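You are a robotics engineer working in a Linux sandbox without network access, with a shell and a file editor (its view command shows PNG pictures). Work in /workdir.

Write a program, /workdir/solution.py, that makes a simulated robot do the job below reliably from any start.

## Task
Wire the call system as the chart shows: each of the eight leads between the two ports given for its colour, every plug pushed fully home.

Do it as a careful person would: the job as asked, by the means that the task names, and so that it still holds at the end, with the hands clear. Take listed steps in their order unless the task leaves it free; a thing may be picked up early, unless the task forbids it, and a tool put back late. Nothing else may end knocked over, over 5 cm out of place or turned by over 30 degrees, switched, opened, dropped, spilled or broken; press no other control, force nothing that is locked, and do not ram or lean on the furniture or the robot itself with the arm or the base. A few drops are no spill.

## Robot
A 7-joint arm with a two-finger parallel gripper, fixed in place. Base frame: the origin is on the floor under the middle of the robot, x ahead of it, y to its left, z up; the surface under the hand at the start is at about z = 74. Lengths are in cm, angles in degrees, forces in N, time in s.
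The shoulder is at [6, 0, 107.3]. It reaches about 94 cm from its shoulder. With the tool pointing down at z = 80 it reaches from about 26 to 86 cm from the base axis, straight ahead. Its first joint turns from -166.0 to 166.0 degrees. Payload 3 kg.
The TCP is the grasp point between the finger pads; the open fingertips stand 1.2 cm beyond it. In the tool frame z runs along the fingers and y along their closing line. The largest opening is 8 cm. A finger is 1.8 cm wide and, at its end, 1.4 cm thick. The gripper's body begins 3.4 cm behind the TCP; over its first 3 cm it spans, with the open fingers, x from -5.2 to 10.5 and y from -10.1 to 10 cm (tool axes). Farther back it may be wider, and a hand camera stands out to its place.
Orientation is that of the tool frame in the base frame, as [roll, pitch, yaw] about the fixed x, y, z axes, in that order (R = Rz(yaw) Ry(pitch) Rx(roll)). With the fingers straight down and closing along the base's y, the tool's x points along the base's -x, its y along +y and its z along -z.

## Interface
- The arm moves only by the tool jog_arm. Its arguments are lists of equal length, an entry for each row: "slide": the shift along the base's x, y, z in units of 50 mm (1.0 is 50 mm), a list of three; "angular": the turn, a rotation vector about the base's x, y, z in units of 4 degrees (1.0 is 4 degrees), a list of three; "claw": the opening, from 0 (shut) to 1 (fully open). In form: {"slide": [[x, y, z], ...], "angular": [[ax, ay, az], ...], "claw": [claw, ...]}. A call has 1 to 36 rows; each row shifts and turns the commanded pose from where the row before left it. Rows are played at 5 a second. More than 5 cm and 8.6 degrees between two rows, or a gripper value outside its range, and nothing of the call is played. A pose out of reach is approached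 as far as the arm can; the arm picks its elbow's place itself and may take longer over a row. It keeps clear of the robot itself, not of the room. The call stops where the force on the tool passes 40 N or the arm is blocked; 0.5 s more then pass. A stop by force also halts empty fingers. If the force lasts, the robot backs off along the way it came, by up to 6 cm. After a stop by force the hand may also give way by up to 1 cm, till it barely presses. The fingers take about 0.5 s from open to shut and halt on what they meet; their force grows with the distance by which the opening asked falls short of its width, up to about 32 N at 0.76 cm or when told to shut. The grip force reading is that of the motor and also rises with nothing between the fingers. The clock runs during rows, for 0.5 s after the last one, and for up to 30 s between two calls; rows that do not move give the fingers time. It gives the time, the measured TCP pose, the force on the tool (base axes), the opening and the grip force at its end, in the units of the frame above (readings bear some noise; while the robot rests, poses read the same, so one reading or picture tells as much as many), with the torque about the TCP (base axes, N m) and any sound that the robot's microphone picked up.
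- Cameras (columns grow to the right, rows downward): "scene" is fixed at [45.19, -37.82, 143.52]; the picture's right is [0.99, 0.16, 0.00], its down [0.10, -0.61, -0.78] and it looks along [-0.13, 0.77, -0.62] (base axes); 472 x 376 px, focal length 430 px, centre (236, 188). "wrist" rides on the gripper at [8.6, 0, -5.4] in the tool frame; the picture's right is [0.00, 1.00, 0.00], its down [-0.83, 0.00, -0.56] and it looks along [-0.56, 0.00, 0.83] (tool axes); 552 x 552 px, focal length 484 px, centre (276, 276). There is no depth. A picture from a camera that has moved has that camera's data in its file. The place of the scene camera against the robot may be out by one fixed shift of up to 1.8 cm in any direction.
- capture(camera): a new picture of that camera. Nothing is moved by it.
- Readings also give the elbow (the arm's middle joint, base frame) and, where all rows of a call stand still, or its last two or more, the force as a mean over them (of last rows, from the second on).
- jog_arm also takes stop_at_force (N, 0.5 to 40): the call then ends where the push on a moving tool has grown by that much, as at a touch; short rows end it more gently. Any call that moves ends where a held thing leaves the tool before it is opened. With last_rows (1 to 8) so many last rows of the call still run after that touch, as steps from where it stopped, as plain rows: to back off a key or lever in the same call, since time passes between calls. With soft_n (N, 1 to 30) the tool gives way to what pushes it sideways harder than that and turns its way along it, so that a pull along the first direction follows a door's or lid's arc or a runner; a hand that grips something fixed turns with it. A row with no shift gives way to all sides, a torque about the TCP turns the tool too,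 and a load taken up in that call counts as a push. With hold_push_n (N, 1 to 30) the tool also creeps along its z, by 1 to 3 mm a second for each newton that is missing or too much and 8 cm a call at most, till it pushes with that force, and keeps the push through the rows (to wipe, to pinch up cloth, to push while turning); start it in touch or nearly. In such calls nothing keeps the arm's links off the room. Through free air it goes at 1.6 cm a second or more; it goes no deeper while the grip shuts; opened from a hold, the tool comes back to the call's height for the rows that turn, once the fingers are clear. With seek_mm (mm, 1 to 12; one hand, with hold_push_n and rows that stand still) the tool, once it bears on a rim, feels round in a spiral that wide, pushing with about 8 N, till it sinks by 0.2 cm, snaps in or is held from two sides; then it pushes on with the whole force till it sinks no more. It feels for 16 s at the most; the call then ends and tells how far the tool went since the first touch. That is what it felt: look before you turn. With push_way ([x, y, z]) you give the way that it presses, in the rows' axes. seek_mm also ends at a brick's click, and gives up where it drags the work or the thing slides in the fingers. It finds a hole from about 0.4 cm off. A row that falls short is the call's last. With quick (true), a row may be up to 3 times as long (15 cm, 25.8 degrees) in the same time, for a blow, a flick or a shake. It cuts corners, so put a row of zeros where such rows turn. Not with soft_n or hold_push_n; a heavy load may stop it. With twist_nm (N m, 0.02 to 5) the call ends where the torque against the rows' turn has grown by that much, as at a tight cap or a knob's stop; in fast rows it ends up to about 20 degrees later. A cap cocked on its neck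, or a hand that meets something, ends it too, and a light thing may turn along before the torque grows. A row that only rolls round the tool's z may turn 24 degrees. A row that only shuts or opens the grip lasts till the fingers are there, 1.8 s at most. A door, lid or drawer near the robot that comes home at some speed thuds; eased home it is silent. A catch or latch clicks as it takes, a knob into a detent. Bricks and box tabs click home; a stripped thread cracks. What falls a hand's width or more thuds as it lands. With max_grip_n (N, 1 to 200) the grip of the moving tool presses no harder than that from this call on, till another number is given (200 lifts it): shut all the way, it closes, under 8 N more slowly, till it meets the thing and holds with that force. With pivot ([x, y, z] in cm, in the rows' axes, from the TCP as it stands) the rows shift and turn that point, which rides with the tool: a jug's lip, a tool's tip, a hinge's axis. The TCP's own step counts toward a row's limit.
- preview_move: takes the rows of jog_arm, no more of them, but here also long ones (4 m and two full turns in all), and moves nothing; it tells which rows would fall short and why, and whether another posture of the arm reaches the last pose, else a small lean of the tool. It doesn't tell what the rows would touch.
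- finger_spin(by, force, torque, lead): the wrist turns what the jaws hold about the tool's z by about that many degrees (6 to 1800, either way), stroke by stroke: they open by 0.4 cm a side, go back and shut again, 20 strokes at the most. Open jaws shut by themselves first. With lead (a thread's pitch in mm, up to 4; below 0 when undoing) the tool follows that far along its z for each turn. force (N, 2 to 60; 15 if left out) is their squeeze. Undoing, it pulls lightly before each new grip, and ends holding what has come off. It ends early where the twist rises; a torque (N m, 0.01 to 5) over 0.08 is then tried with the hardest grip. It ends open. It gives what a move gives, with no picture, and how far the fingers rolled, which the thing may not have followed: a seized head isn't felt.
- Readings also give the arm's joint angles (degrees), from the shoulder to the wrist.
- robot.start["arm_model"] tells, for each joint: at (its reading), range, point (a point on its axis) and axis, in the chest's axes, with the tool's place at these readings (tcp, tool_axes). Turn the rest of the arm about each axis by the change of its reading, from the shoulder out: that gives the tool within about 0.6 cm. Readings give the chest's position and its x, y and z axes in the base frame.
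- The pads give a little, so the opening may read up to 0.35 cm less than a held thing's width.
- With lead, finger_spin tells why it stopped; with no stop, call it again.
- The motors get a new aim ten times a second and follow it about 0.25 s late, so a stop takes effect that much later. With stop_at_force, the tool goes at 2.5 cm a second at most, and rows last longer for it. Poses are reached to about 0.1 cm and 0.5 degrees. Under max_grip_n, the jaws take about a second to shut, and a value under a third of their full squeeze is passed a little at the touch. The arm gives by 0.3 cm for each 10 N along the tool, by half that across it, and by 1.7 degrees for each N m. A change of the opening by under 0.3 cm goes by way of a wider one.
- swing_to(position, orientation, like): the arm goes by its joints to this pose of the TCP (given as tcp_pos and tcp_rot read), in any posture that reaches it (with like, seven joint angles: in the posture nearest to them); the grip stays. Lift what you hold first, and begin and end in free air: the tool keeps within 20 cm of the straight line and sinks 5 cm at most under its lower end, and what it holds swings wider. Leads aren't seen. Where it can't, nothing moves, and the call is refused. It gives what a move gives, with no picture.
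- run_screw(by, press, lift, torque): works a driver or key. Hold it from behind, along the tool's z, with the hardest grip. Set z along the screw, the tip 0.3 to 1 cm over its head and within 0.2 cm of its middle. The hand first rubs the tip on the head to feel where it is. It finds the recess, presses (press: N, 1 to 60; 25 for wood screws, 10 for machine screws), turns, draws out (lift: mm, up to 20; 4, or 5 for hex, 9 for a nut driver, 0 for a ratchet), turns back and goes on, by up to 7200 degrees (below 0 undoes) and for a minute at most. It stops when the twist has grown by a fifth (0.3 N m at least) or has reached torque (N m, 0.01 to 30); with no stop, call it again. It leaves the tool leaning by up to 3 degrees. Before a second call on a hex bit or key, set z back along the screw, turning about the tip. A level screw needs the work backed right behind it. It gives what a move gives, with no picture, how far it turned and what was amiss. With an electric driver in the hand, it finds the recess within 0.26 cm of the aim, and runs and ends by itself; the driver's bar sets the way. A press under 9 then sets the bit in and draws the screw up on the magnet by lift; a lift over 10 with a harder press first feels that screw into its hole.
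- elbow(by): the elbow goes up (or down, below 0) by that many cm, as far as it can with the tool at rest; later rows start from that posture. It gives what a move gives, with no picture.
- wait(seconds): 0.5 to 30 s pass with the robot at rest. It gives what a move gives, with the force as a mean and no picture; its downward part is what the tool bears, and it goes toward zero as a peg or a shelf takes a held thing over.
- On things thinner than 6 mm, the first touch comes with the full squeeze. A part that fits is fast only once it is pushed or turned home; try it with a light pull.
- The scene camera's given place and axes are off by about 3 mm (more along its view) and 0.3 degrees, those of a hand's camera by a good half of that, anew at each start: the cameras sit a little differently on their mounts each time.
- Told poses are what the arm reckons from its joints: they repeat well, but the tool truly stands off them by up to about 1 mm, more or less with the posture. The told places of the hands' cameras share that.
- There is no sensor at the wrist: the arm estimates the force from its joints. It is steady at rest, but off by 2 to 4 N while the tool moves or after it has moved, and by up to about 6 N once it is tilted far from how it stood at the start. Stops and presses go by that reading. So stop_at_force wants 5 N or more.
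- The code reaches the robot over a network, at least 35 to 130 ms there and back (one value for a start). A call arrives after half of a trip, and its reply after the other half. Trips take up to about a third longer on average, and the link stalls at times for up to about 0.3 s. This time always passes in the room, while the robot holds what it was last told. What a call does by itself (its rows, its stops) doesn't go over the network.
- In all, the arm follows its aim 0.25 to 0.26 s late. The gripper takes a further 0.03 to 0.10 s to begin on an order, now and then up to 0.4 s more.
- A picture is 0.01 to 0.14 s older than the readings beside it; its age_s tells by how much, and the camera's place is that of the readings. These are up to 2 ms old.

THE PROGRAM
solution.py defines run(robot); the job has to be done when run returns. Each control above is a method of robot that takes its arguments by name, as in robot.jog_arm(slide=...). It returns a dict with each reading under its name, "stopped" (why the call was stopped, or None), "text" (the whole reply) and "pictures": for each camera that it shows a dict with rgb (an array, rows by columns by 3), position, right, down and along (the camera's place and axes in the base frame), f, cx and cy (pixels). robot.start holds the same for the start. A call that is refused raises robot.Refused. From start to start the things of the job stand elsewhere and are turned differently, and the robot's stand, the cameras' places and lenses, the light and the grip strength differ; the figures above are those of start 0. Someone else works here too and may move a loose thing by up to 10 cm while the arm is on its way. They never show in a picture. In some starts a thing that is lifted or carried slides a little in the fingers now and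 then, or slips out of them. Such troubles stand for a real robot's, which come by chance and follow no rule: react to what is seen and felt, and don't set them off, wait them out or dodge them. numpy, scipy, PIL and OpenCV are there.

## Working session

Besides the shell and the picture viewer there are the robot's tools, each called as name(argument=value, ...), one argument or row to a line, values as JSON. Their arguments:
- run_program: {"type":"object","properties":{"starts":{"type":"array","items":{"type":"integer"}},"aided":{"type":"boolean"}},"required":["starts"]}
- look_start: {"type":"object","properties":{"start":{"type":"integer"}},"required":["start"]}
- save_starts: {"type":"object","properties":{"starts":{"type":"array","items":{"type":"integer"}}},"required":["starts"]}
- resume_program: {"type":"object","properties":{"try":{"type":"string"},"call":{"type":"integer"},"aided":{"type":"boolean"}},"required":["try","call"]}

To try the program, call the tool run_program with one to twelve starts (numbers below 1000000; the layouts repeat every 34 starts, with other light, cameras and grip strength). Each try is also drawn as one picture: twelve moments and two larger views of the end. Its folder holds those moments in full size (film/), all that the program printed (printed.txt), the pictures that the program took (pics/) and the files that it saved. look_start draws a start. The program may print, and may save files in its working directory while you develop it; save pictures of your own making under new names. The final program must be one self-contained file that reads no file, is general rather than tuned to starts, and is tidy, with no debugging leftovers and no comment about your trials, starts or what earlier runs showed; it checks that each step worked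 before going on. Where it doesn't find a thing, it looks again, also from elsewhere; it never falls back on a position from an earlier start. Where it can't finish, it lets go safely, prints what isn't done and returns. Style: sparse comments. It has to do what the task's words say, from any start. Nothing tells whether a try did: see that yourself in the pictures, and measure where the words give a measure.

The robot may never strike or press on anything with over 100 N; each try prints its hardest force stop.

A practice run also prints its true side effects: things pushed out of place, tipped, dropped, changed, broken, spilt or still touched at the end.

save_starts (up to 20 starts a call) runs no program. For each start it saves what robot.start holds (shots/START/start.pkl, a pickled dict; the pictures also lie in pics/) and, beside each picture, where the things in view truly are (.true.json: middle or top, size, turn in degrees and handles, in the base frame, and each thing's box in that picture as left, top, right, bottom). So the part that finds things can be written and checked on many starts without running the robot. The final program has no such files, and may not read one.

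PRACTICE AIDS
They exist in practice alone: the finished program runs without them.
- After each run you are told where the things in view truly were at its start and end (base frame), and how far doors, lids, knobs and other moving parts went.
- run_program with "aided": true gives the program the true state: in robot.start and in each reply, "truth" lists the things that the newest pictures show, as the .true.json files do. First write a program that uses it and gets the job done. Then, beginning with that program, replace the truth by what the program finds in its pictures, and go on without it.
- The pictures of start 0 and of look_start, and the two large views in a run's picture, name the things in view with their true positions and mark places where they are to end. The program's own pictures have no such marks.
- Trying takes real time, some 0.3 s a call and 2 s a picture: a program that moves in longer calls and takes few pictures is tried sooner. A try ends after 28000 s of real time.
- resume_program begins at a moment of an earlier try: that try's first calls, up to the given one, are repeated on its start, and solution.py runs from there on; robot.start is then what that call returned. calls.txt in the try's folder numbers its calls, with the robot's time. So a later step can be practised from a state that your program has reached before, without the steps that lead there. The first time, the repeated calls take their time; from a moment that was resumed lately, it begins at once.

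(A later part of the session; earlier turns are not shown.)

run_program(
  starts=[126,109,135,124,104,105,107,112,110,125,103,123],
)

```text
start 126: the program ran to its end; ended at 2492 s after 1298 calls; force stops 1, the hardest at 40 N; side effects: none; picture: runs/042_start126/film.png
truly, at the start (base frame, cm): white lead middle [42.0, 42.3, 74.3]; white plug middle [52.9, 48.0, 74.6], turned -69.0 degrees; white plug middle [53.6, 43.9, 74.6], turned -73.0 degrees; pink lead middle [39.0, 36.7, 74.3]; pink plug middle [50.5, 38.4, 74.6], turned -94.0 degrees; pink plug middle [51.5, 34.7, 74.6], turned -90.0 degrees; purple lead middle [39.6, 27.0, 74.3]; purple plug middle [51.5, 28.5, 74.6], turned -93.0 degrees; purple plug middle [51.3, 24.1, 74.6], turned -93.0 degrees; green lead middle [37.3, 12.3, 74.4]; green plug middle [47.7, 18.5, 74.6], turned -73.0 degrees; green plug middle [49.6, 14.4, 74.6], turned -72.0 degrees; red lead middle [37.0, 10.4, 74.4]; red plug middle [49.0, 9.0, 74.6], turned -111.0 degrees; red plug middle [47.6, 4.8, 74.6], turned -104.0 degrees; blue lead middle [32.6, -4.6, 74.3]
truly, at the end (base frame, cm): white lead middle [46.4, 23.4, 75.3]; white plug middle [57.6, 29.1, 77.5], turned -90.0 degrees; white plug middle [57.6, 16.3, 77.5], turned -91.0 degrees; pink lead middle [46.4, 43.8, 75.4]; pink plug middle [57.9, 50.5, 77.5], turned -90.0 degrees; pink plug middle [57.9, 37.5, 77.5], turned -90.0 degrees; purple lead middle [47.9, 33.2, 75.9]; purple plug middle [57.6, 46.0, 77.5], turned -90.0 degrees; purple plug middle [57.6, 20.6, 77.5], turned -90.0 degrees; green lead middle [47.2, 22.4, 76.0]; green plug middle [57.9, 12.0, 77.5], turned 90.0 degrees; green plug middle [57.9, 33.3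, 77.5], turned 90.0 degrees; red lead middle [47.5, -8.8, 75.9]; red plug middle [57.6, 3.3, 77.5], turned -87.0 degrees; red plug middle [57.7, -21.0, 77.5], turned -91.0 degrees; blue lead middle [46.3, 1.4, 75.7]
All eight leads are plugged in.

start 109: the program ran to its end; ended at 2094 s after 1069 calls; force stops 1, the hardest at 40 N; side effects: none; picture: runs/042_start109/film.png
truly, at the start (base frame, cm): white lead middle [3.5, 46.9, 74.3]; white plug middle [6.7, 58.8, 74.6], turned -24.0 degrees; white plug middle [10.2, 56.4, 74.6], turned -25.0 degrees; pink lead middle [11.0, 52.1, 74.3]; pink plug middle [20.3, 59.8, 74.6], turned -59.0 degrees; pink plug middle [22.7, 56.1, 74.6], turned -59.0 degrees; purple lead middle [19.8, 43.5, 74.3]; purple plug middle [26.6, 53.4, 74.6], turned -45.0 degrees; purple plug middle [29.7, 50.2, 74.6], turned -45.0 degrees; green lead middle [31.0, 31.8, 74.4]; green plug middle [30.9, 43.8, 74.6], turned -13.0 degrees; green plug middle [34.2, 43.6, 74.6], turned -3.0 degrees; red lead middle [32.6, 30.1, 74.4]; red plug middle [40.2, 39.9, 74.6], turned -52.0 degrees; red plug middle [42.6, 36.0, 74.6], turned -42.0 degrees; blue lead middle [36.4, 21.5, 74.3]
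truly, at the end (base frame, cm): white lead middle [27.3, 45.4, 75.4]; white plug middle [30.8, 57.8, 77.5], turned -45.0 degrees; white plug middle [39.8, 48.8, 77.5], turned -45.0 degrees; pink lead middle [14.0, 59.6, 75.6]; pink plug middle [15.9, 73.1, 77.5], turned -44.0 degrees; pink plug middle [25.0, 63.9, 77.5], turned -45.0 degrees; purple lead middle [20.1, 55.1, 75.8]; purple plug middle [18.8, 69.8, 77.5], turned -45.0 degrees; purple plug middle [36.8, 51.8, 77.5], turned -46.0 degrees; green lead middle [31.2, 47.5, 76.8]; green plug middle [28.0, 60.9, 77.5], turned 135.0 degrees; green plug middle [43.1, 45.9, 77.5], turned 135.0 degrees; red lead middle [50.6, 23.8, 76.1]; red plug middle [49.0, 39.6, 77.5], turned -44.0 degrees; red plug middle [66.2, 22.4, 77.5], turned -45.0 degrees; blue lead middle [42.5, 29.9, 75.8]
All eight leads are plugged in.

start 135: the program ran to its end; ended at 1137 s after 565 calls; force stops 0; side effects: none; picture: runs/042_start135/film.png
truly, at the start (base frame, cm): white lead middle [3.2, 54.0, 74.3]; white plug middle [6.5, 65.7, 74.6], turned -24.0 degrees; white plug middle [10.1, 63.6, 74.6], turned -23.0 degrees; pink lead middle [13.1, 60.9, 74.4]; pink plug middle [19.6, 71.1, 74.6], turned -44.0 degrees; pink plug middle [22.9, 68.3, 74.6], turned -43.0 degrees; purple lead middle [19.1, 53.5, 74.3]; purple plug middle [28.6, 60.9, 74.6], turned -63.0 degrees; purple plug middle [30.6, 57.0, 74.6], turned -63.0 degrees; green lead middle [26.6, 46.4, 74.3]; green plug middle [35.2, 55.2, 74.6], turned -55.0 degrees; green plug middle [37.7, 51.6, 74.6], turned -55.0 degrees; red lead middle [35.0, 34.1, 74.3]; red plug middle [40.8, 44.6, 74.6], turned -39.0 degrees; red plug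 middle [44.2, 41.9, 74.6], turned -39.0 degrees; blue lead middle [47.2, 25.3, 74.3]
truly, at the end (base frame, cm): white lead middle [27.2, 52.4, 75.7]; white plug middle [30.8, 64.9, 77.5], turned -45.0 degrees; white plug middle [39.8, 55.8, 77.5], turned -45.0 degrees; pink lead middle [12.8, 66.9, 75.9]; pink plug middle [15.8, 80.2, 77.5], turned -45.0 degrees; pink plug middle [25.0, 71.0, 77.5], turned -45.0 degrees; purple lead middle [20.1, 64.2, 76.6]; purple plug middle [18.8, 76.8, 77.5], turned -45.0 degrees; purple plug middle [36.8, 58.9, 77.5], turned -45.0 degrees; green lead middle [27.2, 53.8, 75.5]; green plug middle [28.0, 68.0, 77.5], turned -45.0 degrees; green plug middle [43.1, 53.0, 77.5], turned -45.0 degrees; red lead middle [50.5, 31.1, 75.9]; red plug middle [49.0, 46.7, 77.5], turned -45.0 degrees; red plug middle [66.2, 29.5, 77.5], turned -45.0 degrees; blue lead middle [47.3, 35.2, 76.2]
All eight leads are plugged in.

start 124: the program ran to its end; ended at 1015 s after 458 calls; force stops 0; side effects: none; picture: runs/042_start124/film.png
truly, at the start (base frame, cm): white lead middle [40.5, 37.8, 74.3]; white plug middle [50.7, 44.0, 74.6], turned -69.0 degrees; white plug middle [52.3, 39.9, 74.6], turned -69.0 degrees; pink lead middle [40.5, 26.4, 74.3]; pink plug middle [52.7, 27.7, 74.6], turned -94.0 degrees; pink plug middle [52.4, 23.3, 74.6], turned -94.0 degrees; purple lead middle [38.4, 17.4, 74.3]; purple plug middle [50.1, 19.9, 74.6], turned -89.0 degrees; purple plug middle [50.2, 15.5, 74.6], turned -89.0 degrees; green lead middle [35.7, 1.8, 74.3]; green plug middle [45.3, 9.6, 74.6], turned -61.0 degrees; green plug middle [47.4, 5.7, 74.6], turned -61.0 degrees; red lead middle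 [40.3, -7.7, 74.3]; red plug middle [50.1, -0.7, 74.6], turned -66.0 degrees; red plug middle [51.9, -4.7, 74.6], turned -66.0 degrees; blue lead middle [35.0, -19.0, 74.4]
truly, at the end (base frame, cm): white lead middle [46.2, 12.7, 75.9]; white plug middle [57.6, 19.1, 77.6], turned -90.0 degrees; white plug middle [57.6, 6.3, 77.5], turned -90.0 degrees; pink lead middle [46.3, 34.0, 75.6]; pink plug middle [57.9, 40.5, 77.5], turned -90.0 degrees; pink plug middle [57.9, 27.5, 77.5], turned -90.0 degrees; purple lead middle [47.9, 23.2, 75.9]; purple plug middle [57.6, 36.0, 77.5], turned -89.0 degrees; purple plug middle [57.6, 10.7, 77.5], turned -90.0 degrees; green lead middle [47.1, 12.6, 75.8]; green plug middle [57.9, 23.3, 77.5], turned -90.0 degrees; green plug middle [57.9, 2.0, 77.5], turned -90.0 degrees; red lead middle [47.7, -19.2, 76.1]; red plug middle [57.7, -6.6, 77.5], turned -89.0 degrees; red plug middle [57.7, -31.0, 77.5], turned -90.0 degrees; blue lead middle [47.3, -9.1, 76.0]
All eight leads are plugged in.

start 104: the program ran to its end; ended at 1043 s after 495 calls; force stops 0; side effects: none; picture: runs/042_start104/film.png
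truly, at the start (base frame, cm): white lead middle [35.0, 40.2, 74.2]; white plug middle [44.5, 47.5, 74.6], turned -63.0 degrees; white plug middle [46.5, 43.6, 74.6], turned -63.0 degrees; pink lead middle [44.8, 44.2, 74.7]; pink plug middle [57.0, 44.0, 74.6], turned -102.0 degrees; pink plug middle [56.1, 39.7, 74.6], turned -102.0 degrees; purple lead middle [47.2, 19.3, 74.4]; purple plug middle [58.0, 24.4, 74.6], turned -74.0 degrees; purple plug middle [59.2, 20.1, 74.6], turned -74.0 degrees; green lead middle [36.6, 17.8, 74.5]; green plug middle [48.6, 18.3, 74.6], turned -97.0 degrees; green plug middle [48.6, 15.0, 74.6], turned -93.0 degrees; red lead middle [39.3, 12.5, 74.3]; red plug middle [51.1, 10.0, 74.6], turned -111.0 degrees; red plug middle [49.5, 6.4, 74.6], turned -107.0 degrees; blue lead middle [40.0, -3.4, 74.3]
truly, at the end (base frame, cm): white lead middle [51.4, 23.0, 75.6]; white plug middle [62.7, 29.1, 77.5], turned -90.0 degrees; white plug middle [62.6, 16.3, 77.5], turned -90.0 degrees; pink lead middle [51.3, 44.2, 75.8]; pink plug middle [62.9, 50.5, 77.5], turned -90.0 degrees; pink plug middle [62.9, 37.5, 77.5], turned -90.0 degrees; purple lead middle [53.0, 33.0, 75.9]; purple plug middle [62.6, 46.0, 77.5], turned -90.0 degrees; purple plug middle [62.6, 20.6, 77.6], turned -90.0 degrees; green lead middle [52.2, 22.6, 75.5]; green plug middle [62.9, 33.3, 77.5], turned -90.0 degrees; green plug middle [62.9, 12.0, 77.5], turned -90.0 degrees; red lead middle [52.6, -9.0, 76.1]; red plug middle [62.7, 3.4, 77.6], turned -90.0 degrees; red plug middle [62.7, -21.0, 77.5], turned -90.0 degrees; blue lead middle [51.2, 1.2, 75.7]
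All eight leads are plugged in.

start 105: the program ran to its end; ended at 1045 s after 466 calls; force stops 0; side effects: none; picture: runs/042_start105/film.png
truly, at the start (base frame, cm): white lead middle [0.9, 54.4, 74.3]; white plug middle [5.8, 65.4, 74.6], turned -35.0 degrees; white plug middle [9.4, 62.9, 74.6], turned -35.0 degrees; pink lead middle [7.1, 49.2, 74.3]; pink plug middle [13.2, 59.9, 74.6], turned -40.0 degrees; pink plug middle [16.5, 57.0, 74.6], turned -40.0 degrees; purple lead middle [17.3, 49.5, 74.3]; purple plug middle [25.2, 58.5, 74.6], turned -52.0 degrees; purple plug middle [27.9, 55.1, 74.6], turned -52.0 degrees; green lead middle [17.4, 38.3, 74.3]; green plug middle [27.4, 47.7, 74.6], turned -55.0 degrees; green plug middle [26.5, 42.9, 74.6], turned -38.0 degrees; red lead middle [22.7, 34.2, 74.4]; red plug middle [31.6, 39.8, 74.6], turned -79.0 degrees; red plug middle [35.4, 37.3, 74.6], turned -69.0 degrees; blue lead middle [40.6, 22.4, 74.3]
truly, at the end (base frame, cm): white lead middle [23.6, 49.1, 75.5]; white plug middle [27.2, 61.3, 77.4], turned -45.0 degrees; white plug middle [36.3, 52.3, 77.5], turned -45.0 degrees; pink lead middle [8.9, 63.6, 75.7]; pink plug middle [12.3, 76.6, 77.5], turned -45.0 degrees; pink plug middle [21.5, 67.5, 77.5], turned -45.0 degrees; purple lead middle [18.9, 56.8, 76.1]; purple plug middle [15.3, 73.3, 77.5], turned -44.0 degrees; purple plug middle [33.3, 55.3, 77.5], turned -45.0 degrees; green lead middle [23.3, 51.4, 75.5]; green plug middle [24.5, 64.5, 77.5], turned -45.0 degrees; green plug middle [39.5, 49.4, 77.5], turned -46.0 degrees; red lead middle [46.3, 28.7, 75.8]; red plug middle [45.4, 43.2, 77.5], turned -45.0 degrees; red plug middle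 [62.7, 25.9, 77.5], turned -45.0 degrees; blue lead middle [40.9, 32.5, 75.8]
All eight leads are plugged in.

start 107: the program ran to its end; ended at 1105 s after 533 calls; force stops 0; side effects: none; picture: runs/042_start107/film.png
truly, at the start (base frame, cm): white lead middle [6.9, 57.4, 74.3]; white plug middle [12.5, 68.0, 74.6], turned -38.0 degrees; white plug middle [16.0, 65.3, 74.6], turned -38.0 degrees; pink lead middle [10.3, 51.5, 74.6]; pink plug middle [21.2, 56.7, 74.6], turned 117.0 degrees; pink plug middle [22.0, 52.8, 74.6], turned 93.0 degrees; purple lead middle [21.2, 45.4, 74.3]; purple plug middle [32.3, 49.3, 74.6], turned -79.0 degrees; purple plug middle [33.3, 45.0, 74.6], turned -81.0 degrees; green lead middle [31.0, 25.7, 74.3]; green plug middle [34.0, 37.7, 74.6], turned -25.0 degrees; green plug middle [37.8, 35.8, 74.6], turned -26.0 degrees; red lead middle [34.7, 23.4, 74.4]; red plug middle [41.4, 33.3, 74.6], turned -40.0 degrees; red plug middle [44.4, 30.7, 74.6], turned -45.0 degrees; blue lead middle [47.5, 19.7, 74.3]
truly, at the end (base frame, cm): white lead middle [30.7, 41.8, 75.7]; white plug middle [34.3, 54.3, 77.5], turned -45.0 degrees; pink lead middle [16.6, 57.4, 76.2]; pink plug middle [19.4, 69.6, 77.5], turned 135.0 degrees; pink plug middle [28.6, 60.4, 77.5], turned 135.0 degrees; purple lead middle [23.6, 51.4, 76.0]; purple plug middle [22.3, 66.2, 77.5], turned -45.0 degrees; purple plug middle [40.3, 48.3, 77.5], turned -46.0 degrees; green lead middle [32.8, 43.6, 75.8]; green plug middle [31.5, 57.4, 77.5], turned 135.0 degrees; red plug middle [69.8, 18.9, 77.5], turned -45.0 degrees; blue lead middle [46.0, 26.5, 75.7]; orange lead middle [60.2, 12.2, 75.7]; orange plug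 middle [72.7, 15.9, 77.5], turned -45.0 degrees; yellow lead middle [61.0, 12.5, 75.8]; yellow plug middle [75.8, 13.0, 77.5], turned -45.0 degrees
All eight leads are plugged in.

start 112: the program ran to its end; ended at 1156 s after 541 calls; force stops 0; side effects: none; picture: runs/042_start112/film.png
truly, at the start (base frame, cm): white lead middle [-6.4, 51.9, 74.2]; white plug middle [2.2, 60.2, 74.6], turned -56.0 degrees; white plug middle [4.7, 56.6, 74.6], turned -56.0 degrees; pink lead middle [3.2, 51.6, 74.3]; pink plug middle [12.3, 60.1, 74.6], turned -62.0 degrees; pink plug middle [14.4, 56.2, 74.6], turned -62.0 degrees; purple lead middle [15.9, 38.3, 74.3]; purple plug middle [19.1, 49.9, 74.6], turned -26.0 degrees; purple plug middle [23.1, 47.9, 74.6], turned -27.0 degrees; green lead middle [25.2, 39.9, 74.3]; green plug middle [32.6, 49.9, 74.6], turned -48.0 degrees; green plug middle [35.4, 46.5, 74.6], turned -48.0 degrees; red lead middle [24.9, 31.1, 74.3]; red plug middle [33.9, 39.0, 74.6], turned -60.0 degrees; red plug middle [36.2, 35.2, 74.6], turned -60.0 degrees; blue lead middle [39.1, 21.3, 74.4]
truly, at the end (base frame, cm): white lead middle [23.7, 48.8, 75.8]; white plug middle [27.3, 61.4, 77.5], turned -45.0 degrees; white plug middle [36.3, 52.3, 77.5], turned -45.0 degrees; pink lead middle [9.2, 63.4, 75.4]; pink plug middle [12.3, 76.6, 77.5], turned -45.0 degrees; pink plug middle [21.5, 67.5, 77.5], turned -45.0 degrees; purple lead middle [17.5, 57.4, 75.8]; purple plug middle [15.3, 73.3, 77.5], turned -45.0 degrees; purple plug middle [33.2, 55.3, 77.5], turned -46.0 degrees; green lead middle [24.4, 49.4, 75.8]; green plug middle [24.5, 64.5, 77.5], turned -45.0 degrees; green plug middle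 [39.5, 49.4, 77.5], turned -45.0 degrees; red lead middle [46.5, 27.7, 75.9]; red plug middle [45.5, 43.1, 77.5], turned -42.0 degrees; red plug middle [62.5, 25.9, 77.5], turned -49.0 degrees; blue lead middle [38.7, 33.8, 75.8]
All eight leads are plugged in.

start 110: the program ran to its end; ended at 2517 s after 1095 calls; force stops 0; side effects: none; picture: runs/042_start110/film.png
truly, at the start (base frame, cm): white lead middle [1.3, 54.1, 74.2]; white plug middle [7.4, 64.4, 74.6], turned -41.0 degrees; white plug middle [10.7, 61.6, 74.6], turned -41.0 degrees; pink lead middle [14.3, 60.2, 74.3]; pink plug middle [21.4, 70.3, 74.6], turned -49.0 degrees; pink plug middle [24.3, 67.0, 74.6], turned -49.0 degrees; purple lead middle [17.9, 47.4, 74.3]; purple plug middle [25.0, 57.0, 74.6], turned -47.0 degrees; purple plug middle [28.0, 53.8, 74.6], turned -47.0 degrees; green lead middle [29.3, 35.9, 74.4]; green plug middle [31.7, 47.8, 74.6], turned -20.0 degrees; green plug middle [35.8, 46.4, 74.6], turned -20.0 degrees; red lead middle [39.6, 34.7, 74.5]; red plug middle [47.6, 43.7, 74.6], turned -58.0 degrees; red plug middle [49.9, 39.9, 74.6], turned -58.0 degrees; blue lead middle [32.3, 28.6, 74.3]
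truly, at the end (base frame, cm): white lead middle [27.5, 52.2, 75.5]; white plug middle [30.8, 64.8, 77.6], turned -44.0 degrees; white plug middle [39.8, 55.8, 77.5], turned -45.0 degrees; pink lead middle [14.5, 66.2, 75.7]; pink plug middle [15.8, 80.2, 77.5], turned -45.0 degrees; pink plug middle [25.0, 71.0, 77.5], turned -45.0 degrees; purple lead middle [20.2, 61.9, 75.9]; purple plug middle [18.8, 76.8, 77.5], turned -45.0 degrees; purple plug middle [36.8, 58.9, 77.5], turned -46.0 degrees; green lead middle [29.1, 53.9, 76.3]; green plug middle [28.0, 68.0, 77.5], turned 135.0 degrees; red lead middle [50.9, 30.9, 75.6]; blue lead middle [38.8, 41.0, 76.8]; blue plug middle [24.0, 42.8, 75.0], turned 34.0 degrees
Not done: blue plug in computer NET

start 125: the program ran to its end; ended at 1074 s after 496 calls; force stops 0; side effects: none; picture: runs/042_start125/film.png
truly, at the start (base frame, cm): white lead middle [37.4, 54.5, 74.3]; white plug middle [49.3, 55.8, 74.6], turned -94.0 degrees; white plug middle [49.0, 51.4, 74.6], turned -94.0 degrees; pink lead middle [47.0, 48.3, 74.3]; pink plug middle [59.4, 48.4, 74.6], turned -105.0 degrees; pink plug middle [58.3, 44.1, 74.6], turned -105.0 degrees; purple lead middle [41.7, 30.6, 74.3]; purple plug middle [53.5, 33.0, 74.6], turned -89.0 degrees; purple plug middle [53.6, 28.6, 74.6], turned -89.0 degrees; green lead middle [44.9, 18.0, 74.3]; green plug middle [54.9, 24.0, 74.6], turned -58.0 degrees; green plug middle [57.2, 20.3, 74.6], turned -58.0 degrees; red lead middle [38.6, 11.2, 74.3]; red plug middle [49.6, 16.1, 74.6], turned -77.0 degrees; red plug middle [50.6, 11.8, 74.6], turned -77.0 degrees; blue lead middle [47.1, 4.3, 74.3]
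truly, at the end (base frame, cm): white lead middle [51.3, 27.6, 75.7]; white plug middle [62.6, 34.1, 77.4], turned -90.0 degrees; pink lead middle [51.3, 48.1, 75.7]; pink plug middle [62.9, 55.5, 77.5], turned -90.0 degrees; pink plug middle [62.9, 42.5, 77.5], turned -90.0 degrees; purple lead middle [53.0, 37.8, 76.0]; purple plug middle [62.6, 51.0, 77.5], turned -90.0 degrees; purple plug middle [62.6, 25.6, 77.5], turned -90.0 degrees; green lead middle [52.3, 28.6, 75.5]; green plug middle [62.9, 38.3, 77.5], turned -90.0 degrees; blue lead middle [51.8, 4.1, 76.0]
All eight leads are plugged in.

start 103: the program ran to its end; ended at 1069 s after 482 calls; force stops 0; side effects: none; picture: runs/042_start103/film.png
truly, at the start (base frame, cm): white lead middle [42.4, 50.7, 74.3]; white plug middle [53.9, 47.4, 74.6], turned -116.0 degrees; white plug middle [52.0, 43.5, 74.6], turned -116.0 degrees; pink lead middle [37.5, 28.3, 74.5]; pink plug middle [46.1, 36.8, 74.6], turned -48.0 degrees; pink plug middle [48.4, 33.9, 74.6], turned -56.0 degrees; purple lead middle [34.7, 31.8, 74.4]; purple plug middle [46.1, 27.8, 74.6], turned -116.0 degrees; purple plug middle [44.1, 24.8, 74.7], turned -117.0 degrees; green lead middle [42.1, 20.6, 74.4]; green plug middle [54.1, 18.4, 74.6], turned -107.0 degrees; green plug middle [52.6, 14.4, 74.6], turned -112.0 degrees; red lead middle [37.1, 8.4, 74.3]; red plug middle [49.1, 10.0, 74.6], turned -93.0 degrees; red plug middle [48.8, 5.6, 74.6], turned -93.0 degrees; blue lead middle [35.8, 0.4, 74.3]
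truly, at the end (base frame, cm): white lead middle [46.5, 23.8, 75.6]; white plug middle [57.6, 29.1, 77.5], turned -90.0 degrees; white plug middle [57.6, 16.3, 77.5], turned -90.0 degrees; pink lead middle [49.0, 40.2, 77.3]; pink plug middle [57.9, 50.5, 77.5], turned -90.0 degrees; pink plug middle [57.9, 37.5, 77.5], turned -90.0 degrees; purple lead middle [48.0, 33.4, 76.0]; purple plug middle [57.6, 46.0, 77.5], turned -90.0 degrees; purple plug middle [57.6, 20.7, 77.5], turned -90.0 degrees; green lead middle [47.2, 22.7, 75.7]; green plug middle [57.9, 33.3, 77.5], turned -90.0 degrees; green plug middle [57.9, 12.0, 77.5], turned -90.0 degrees; red lead middle [47.8, -8.0, 75.9]; red plug middle [57.7, 3.4, 77.5], turned -90.0 degrees; red plug middle [57.7, -21.0, 77.5], turned -90.0 degrees; blue lead middle [47.3, -1.3, 75.7]
All eight leads are plugged in.

start 123: the program ran to its end; ended at 991 s after 478 calls; force stops 0; side effects: none; picture: runs/042_start123/film.png
truly, at the start (base frame, cm): white lead middle [41.1, 49.0, 74.3]; white plug middle [53.3, 50.9, 74.6], turned -86.0 degrees; white plug middle [52.5, 46.1, 74.6], turned -97.0 degrees; pink lead middle [52.1, 51.4, 74.3]; pink plug middle [64.8, 49.7, 74.6], turned -110.0 degrees; pink plug middle [62.2, 45.8, 74.6], turned -98.0 degrees; purple lead middle [44.1, 30.4, 74.4]; purple plug middle [56.2, 30.4, 74.6], turned -101.0 degrees; purple plug middle [55.3, 26.4, 74.6], turned -102.0 degrees; green lead middle [50.6, 27.0, 74.3]; green plug middle [62.9, 25.0, 74.6], turned -110.0 degrees; green plug middle [61.0, 21.0, 74.6], turned -105.0 degrees; red lead middle [46.4, 13.3, 74.3]; red plug middle [58.4, 12.6, 74.6], turned -104.0 degrees;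 red plug middle [57.3, 8.3, 74.6], turned -104.0 degrees; blue lead middle [48.7, -3.4, 74.3]
truly, at the end (base frame, cm): white lead middle [56.4, 29.0, 75.6]; white plug middle [67.6, 34.1, 77.5], turned -90.0 degrees; white plug middle [67.6, 21.3, 77.5], turned -91.0 degrees; pink lead middle [56.3, 49.1, 75.7]; pink plug middle [67.9, 55.5, 77.5], turned -90.0 degrees; pink plug middle [67.9, 42.5, 77.5], turned -90.0 degrees; purple lead middle [58.2, 36.8, 76.3]; purple plug middle [67.6, 51.0, 77.6], turned -90.0 degrees; purple plug middle [67.6, 25.6, 77.5], turned -90.0 degrees; green lead middle [58.0, 30.0, 75.8]; green plug middle [67.9, 38.3, 77.5], turned -90.0 degrees; green plug middle [67.9, 17.0, 77.5], turned -90.0 degrees; red lead middle [57.9, -2.2, 76.3]; red plug middle [67.7, 8.4, 77.5], turned -90.0 degrees; red plug middle [67.7, -16.0, 77.5], turned -90.0 degrees; blue lead middle [56.7, 4.2, 75.9]
All eight leads are plugged in.
```

```bash
cd /workdir && ls && python3 sl.py '042_start110' | head -150
```

```text
ba.py
ba2.py
build.py
cal.pkl
coarse.py
endm.py
exp.py
exp_hook.py
exp_lift.py
exp_press.py
fin.py
final_v1.py
geo.py
hk.py
keep_dev.py
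lib0.py
lr.py
mkexp.py
mont.py
obs.pkl
obs2.pkl
ov.py
pics
plugs.pkl
ports.py
rough.pkl
runs
seq.py
shots
sl.py
sol.py
solution.py
src
src_v1
src_v2
src_v3
src_v4
src_v5
src_v6
src_v7
st1.py
st2.py
start0
t1.py
t10.py
t11.py
t12.py
t13.py
t14.py
t15.py
t16.py
t17.py
t18.py
t19.py
t2.py
t20.py
t21.py
t22.py
t23.py
t24.py
t25.py
t26.py
t27.py
t28.py
t3.py
t4.py
t5.py
t6.py
t7.py
t8.py
t9.py
unused.py
v
vg.py
== runs/042_start110/log.txt ['2508', '#298']
   14 #3  order (blue yellow orange red purple white pink green)
   57 #14 blue 1 crossings 261 [-28.05 -4.43] #18(-14.6 -10.8 0.6 y-28 p0 r2) g2.42 #21(-15.6 -15.0 0.5 y-23 p-0 r-1) g1.08 #24p0.11@-17 -10 b2.6 TAKE0.62 spot -18 -8
  ok: blue
   206 #32 blue 1 #35(-20.5 -13.6 0.6 y-19 p-1 r-2) g0.15 TAKE1.48 insF0.08 0.50 0.97 pushF pushF spot -20 3 !F(-19 3 3) !F(-18 2 3)
   291 #39 blue 1 #42(-15.2 1.1 1.8 y-59 p36 r86) gnone #45p0.22@-18 3 b4.6 TAKE0.35 spot -16 8
   340 #48 blue 2 #51(-17.4 4.7 1.2 y-39 p22 r91) gnone #54p0.18@-21 5 b5.1 TAKE0.36 spot -23 -1
   390 #57 blue 2 #60(-23.9 -3.4 1.3 y-40 p22 r88) gnone #63p0.18@-28 -3 b5.1 PULL OUT hub NET 1 g0.00 TAKE1.52 !POP(-5 -15 4) LIFTED [-24.10 -10.92 13.97] spot -28 -15
   498 #71 blue 2 crossings 443 [-20.14 -4.36] #75(-20.6 -2.2 1.1 y120 p-8 r71) g0.34 TAKE1.10 UNHOOK [-20.14 -4.36] spot -9 -4
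   593 #78 blue 1 crossings 530 [-16.96 7.60] #82(-8.5 -3.9 0.9 y15 p-4 r112) g0.26 TAKE1.08 UNHOOK [-16.96 7.60] spot -10 -16
  ok: yellow yellow orange orange
   886 #107 red 1 crossings 414 [-22.93 -8.82] #111(-4.6 -8.5 0.6 y-6 p-1 r5) g0.36 TAKE1.10 UNHOOK [-22.93 -8.82] ! None(-19 -9 50) insT SEATED computer POWER 5
  ok: red purple purple white white pink pink green green
   1534 #163 blue 2 crossings 0 #167(-13.1 -4.6 0.8 y18 p-3 r100) g0.29 TAKE1.08 spot -12 2
   1584 #171 blue 2 crossings 0 #175(-11.7 2.5 0.9 y50 p-1 r104) g0.28 TAKE1.09 spot -21 -20
   1645 #180 blue 3 crossings 0 #184(-19.5 -20.4 0.9 y-14 p-3 r121) g0.26 TAKE1.09 spot -26 -27
   1707 #189 blue 3 crossings 0 #193(-26.4 -27.8 0.9 y-29 p-4 r-50) g0.18 TAKE1.75 diagonal 1.75 light 1.36 !F(-27 -28 2) pressed 1.19 [0.09 -0.04 0.41] (0.50 -1.10 2.00) flattened 1.07 spot -15 -40
   1786 #198 blue 3 crossings 0 #202(-15.1 -39.4 0.9 y10 p-4 r128) g0.19 TAKE1.77 diagonal 1.77 light 1.45 !F(-15 -40 2) pressed 1.40 [0.01 -0.16 0.41] (-0.30 -1.30 2.40) flattened 1.09 spot -25 -36
   1871 #207 blue 3 crossings 0 #211(-24.8 -37.4 1.4 y-15 p24 r116) gnone #214(-29.3 -10.9 0.7 y158 p-4 r2) g0.55 TAKE1.09 spot -27 -6
  ok: blue
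   2013 #226 blue 2 #229(-28.9 2.7 0.8 y134 p-5 r82) g0.44 TAKE1.09 spot -24 8
   2073 #232 blue 1 #235(-23.9 8.2 0.9 y101 p3 r59) g0.22 TAKE1.09 spot -15 -4
   2124 #238 blue 1 #241(-21.7 -0.3 0.9 y117 p-0 r63) g0.24 TAKE1.09 spot -12 -8
   2173 #244 blue 1 #247(-21.6 -3.7 0.9 y114 p1 r59) g0.22 TAKE1.08 spot -23 -9
   2226 #250 blue 1 #253(-24.9 -8.3 0.9 y113 p1 r58) g0.22 TAKE1.08 spot -12 3
   2277 #256 blue 1 #259(-13.9 3.7 0.8 y42 p-1 r-15) g0.02 TAKE1.10 spot -9 11
   2328 #262 blue 1 #265(-10.9 11.0 0.7 y42 p-3 r-14) g0.16 !F(-11 10 3) TAKE-1
   2355 #267 blue 1 #270(-10.9 11.1 0.7 y43 p-2 r-15) g0.82 TAKE1.10 spot -25 3
   2412 #273 blue 1 #276(-25.9 2.0 0.9 y107 p1 r58) g0.22 TAKE1.09 spot -23 9 !reach SWING !reach
```

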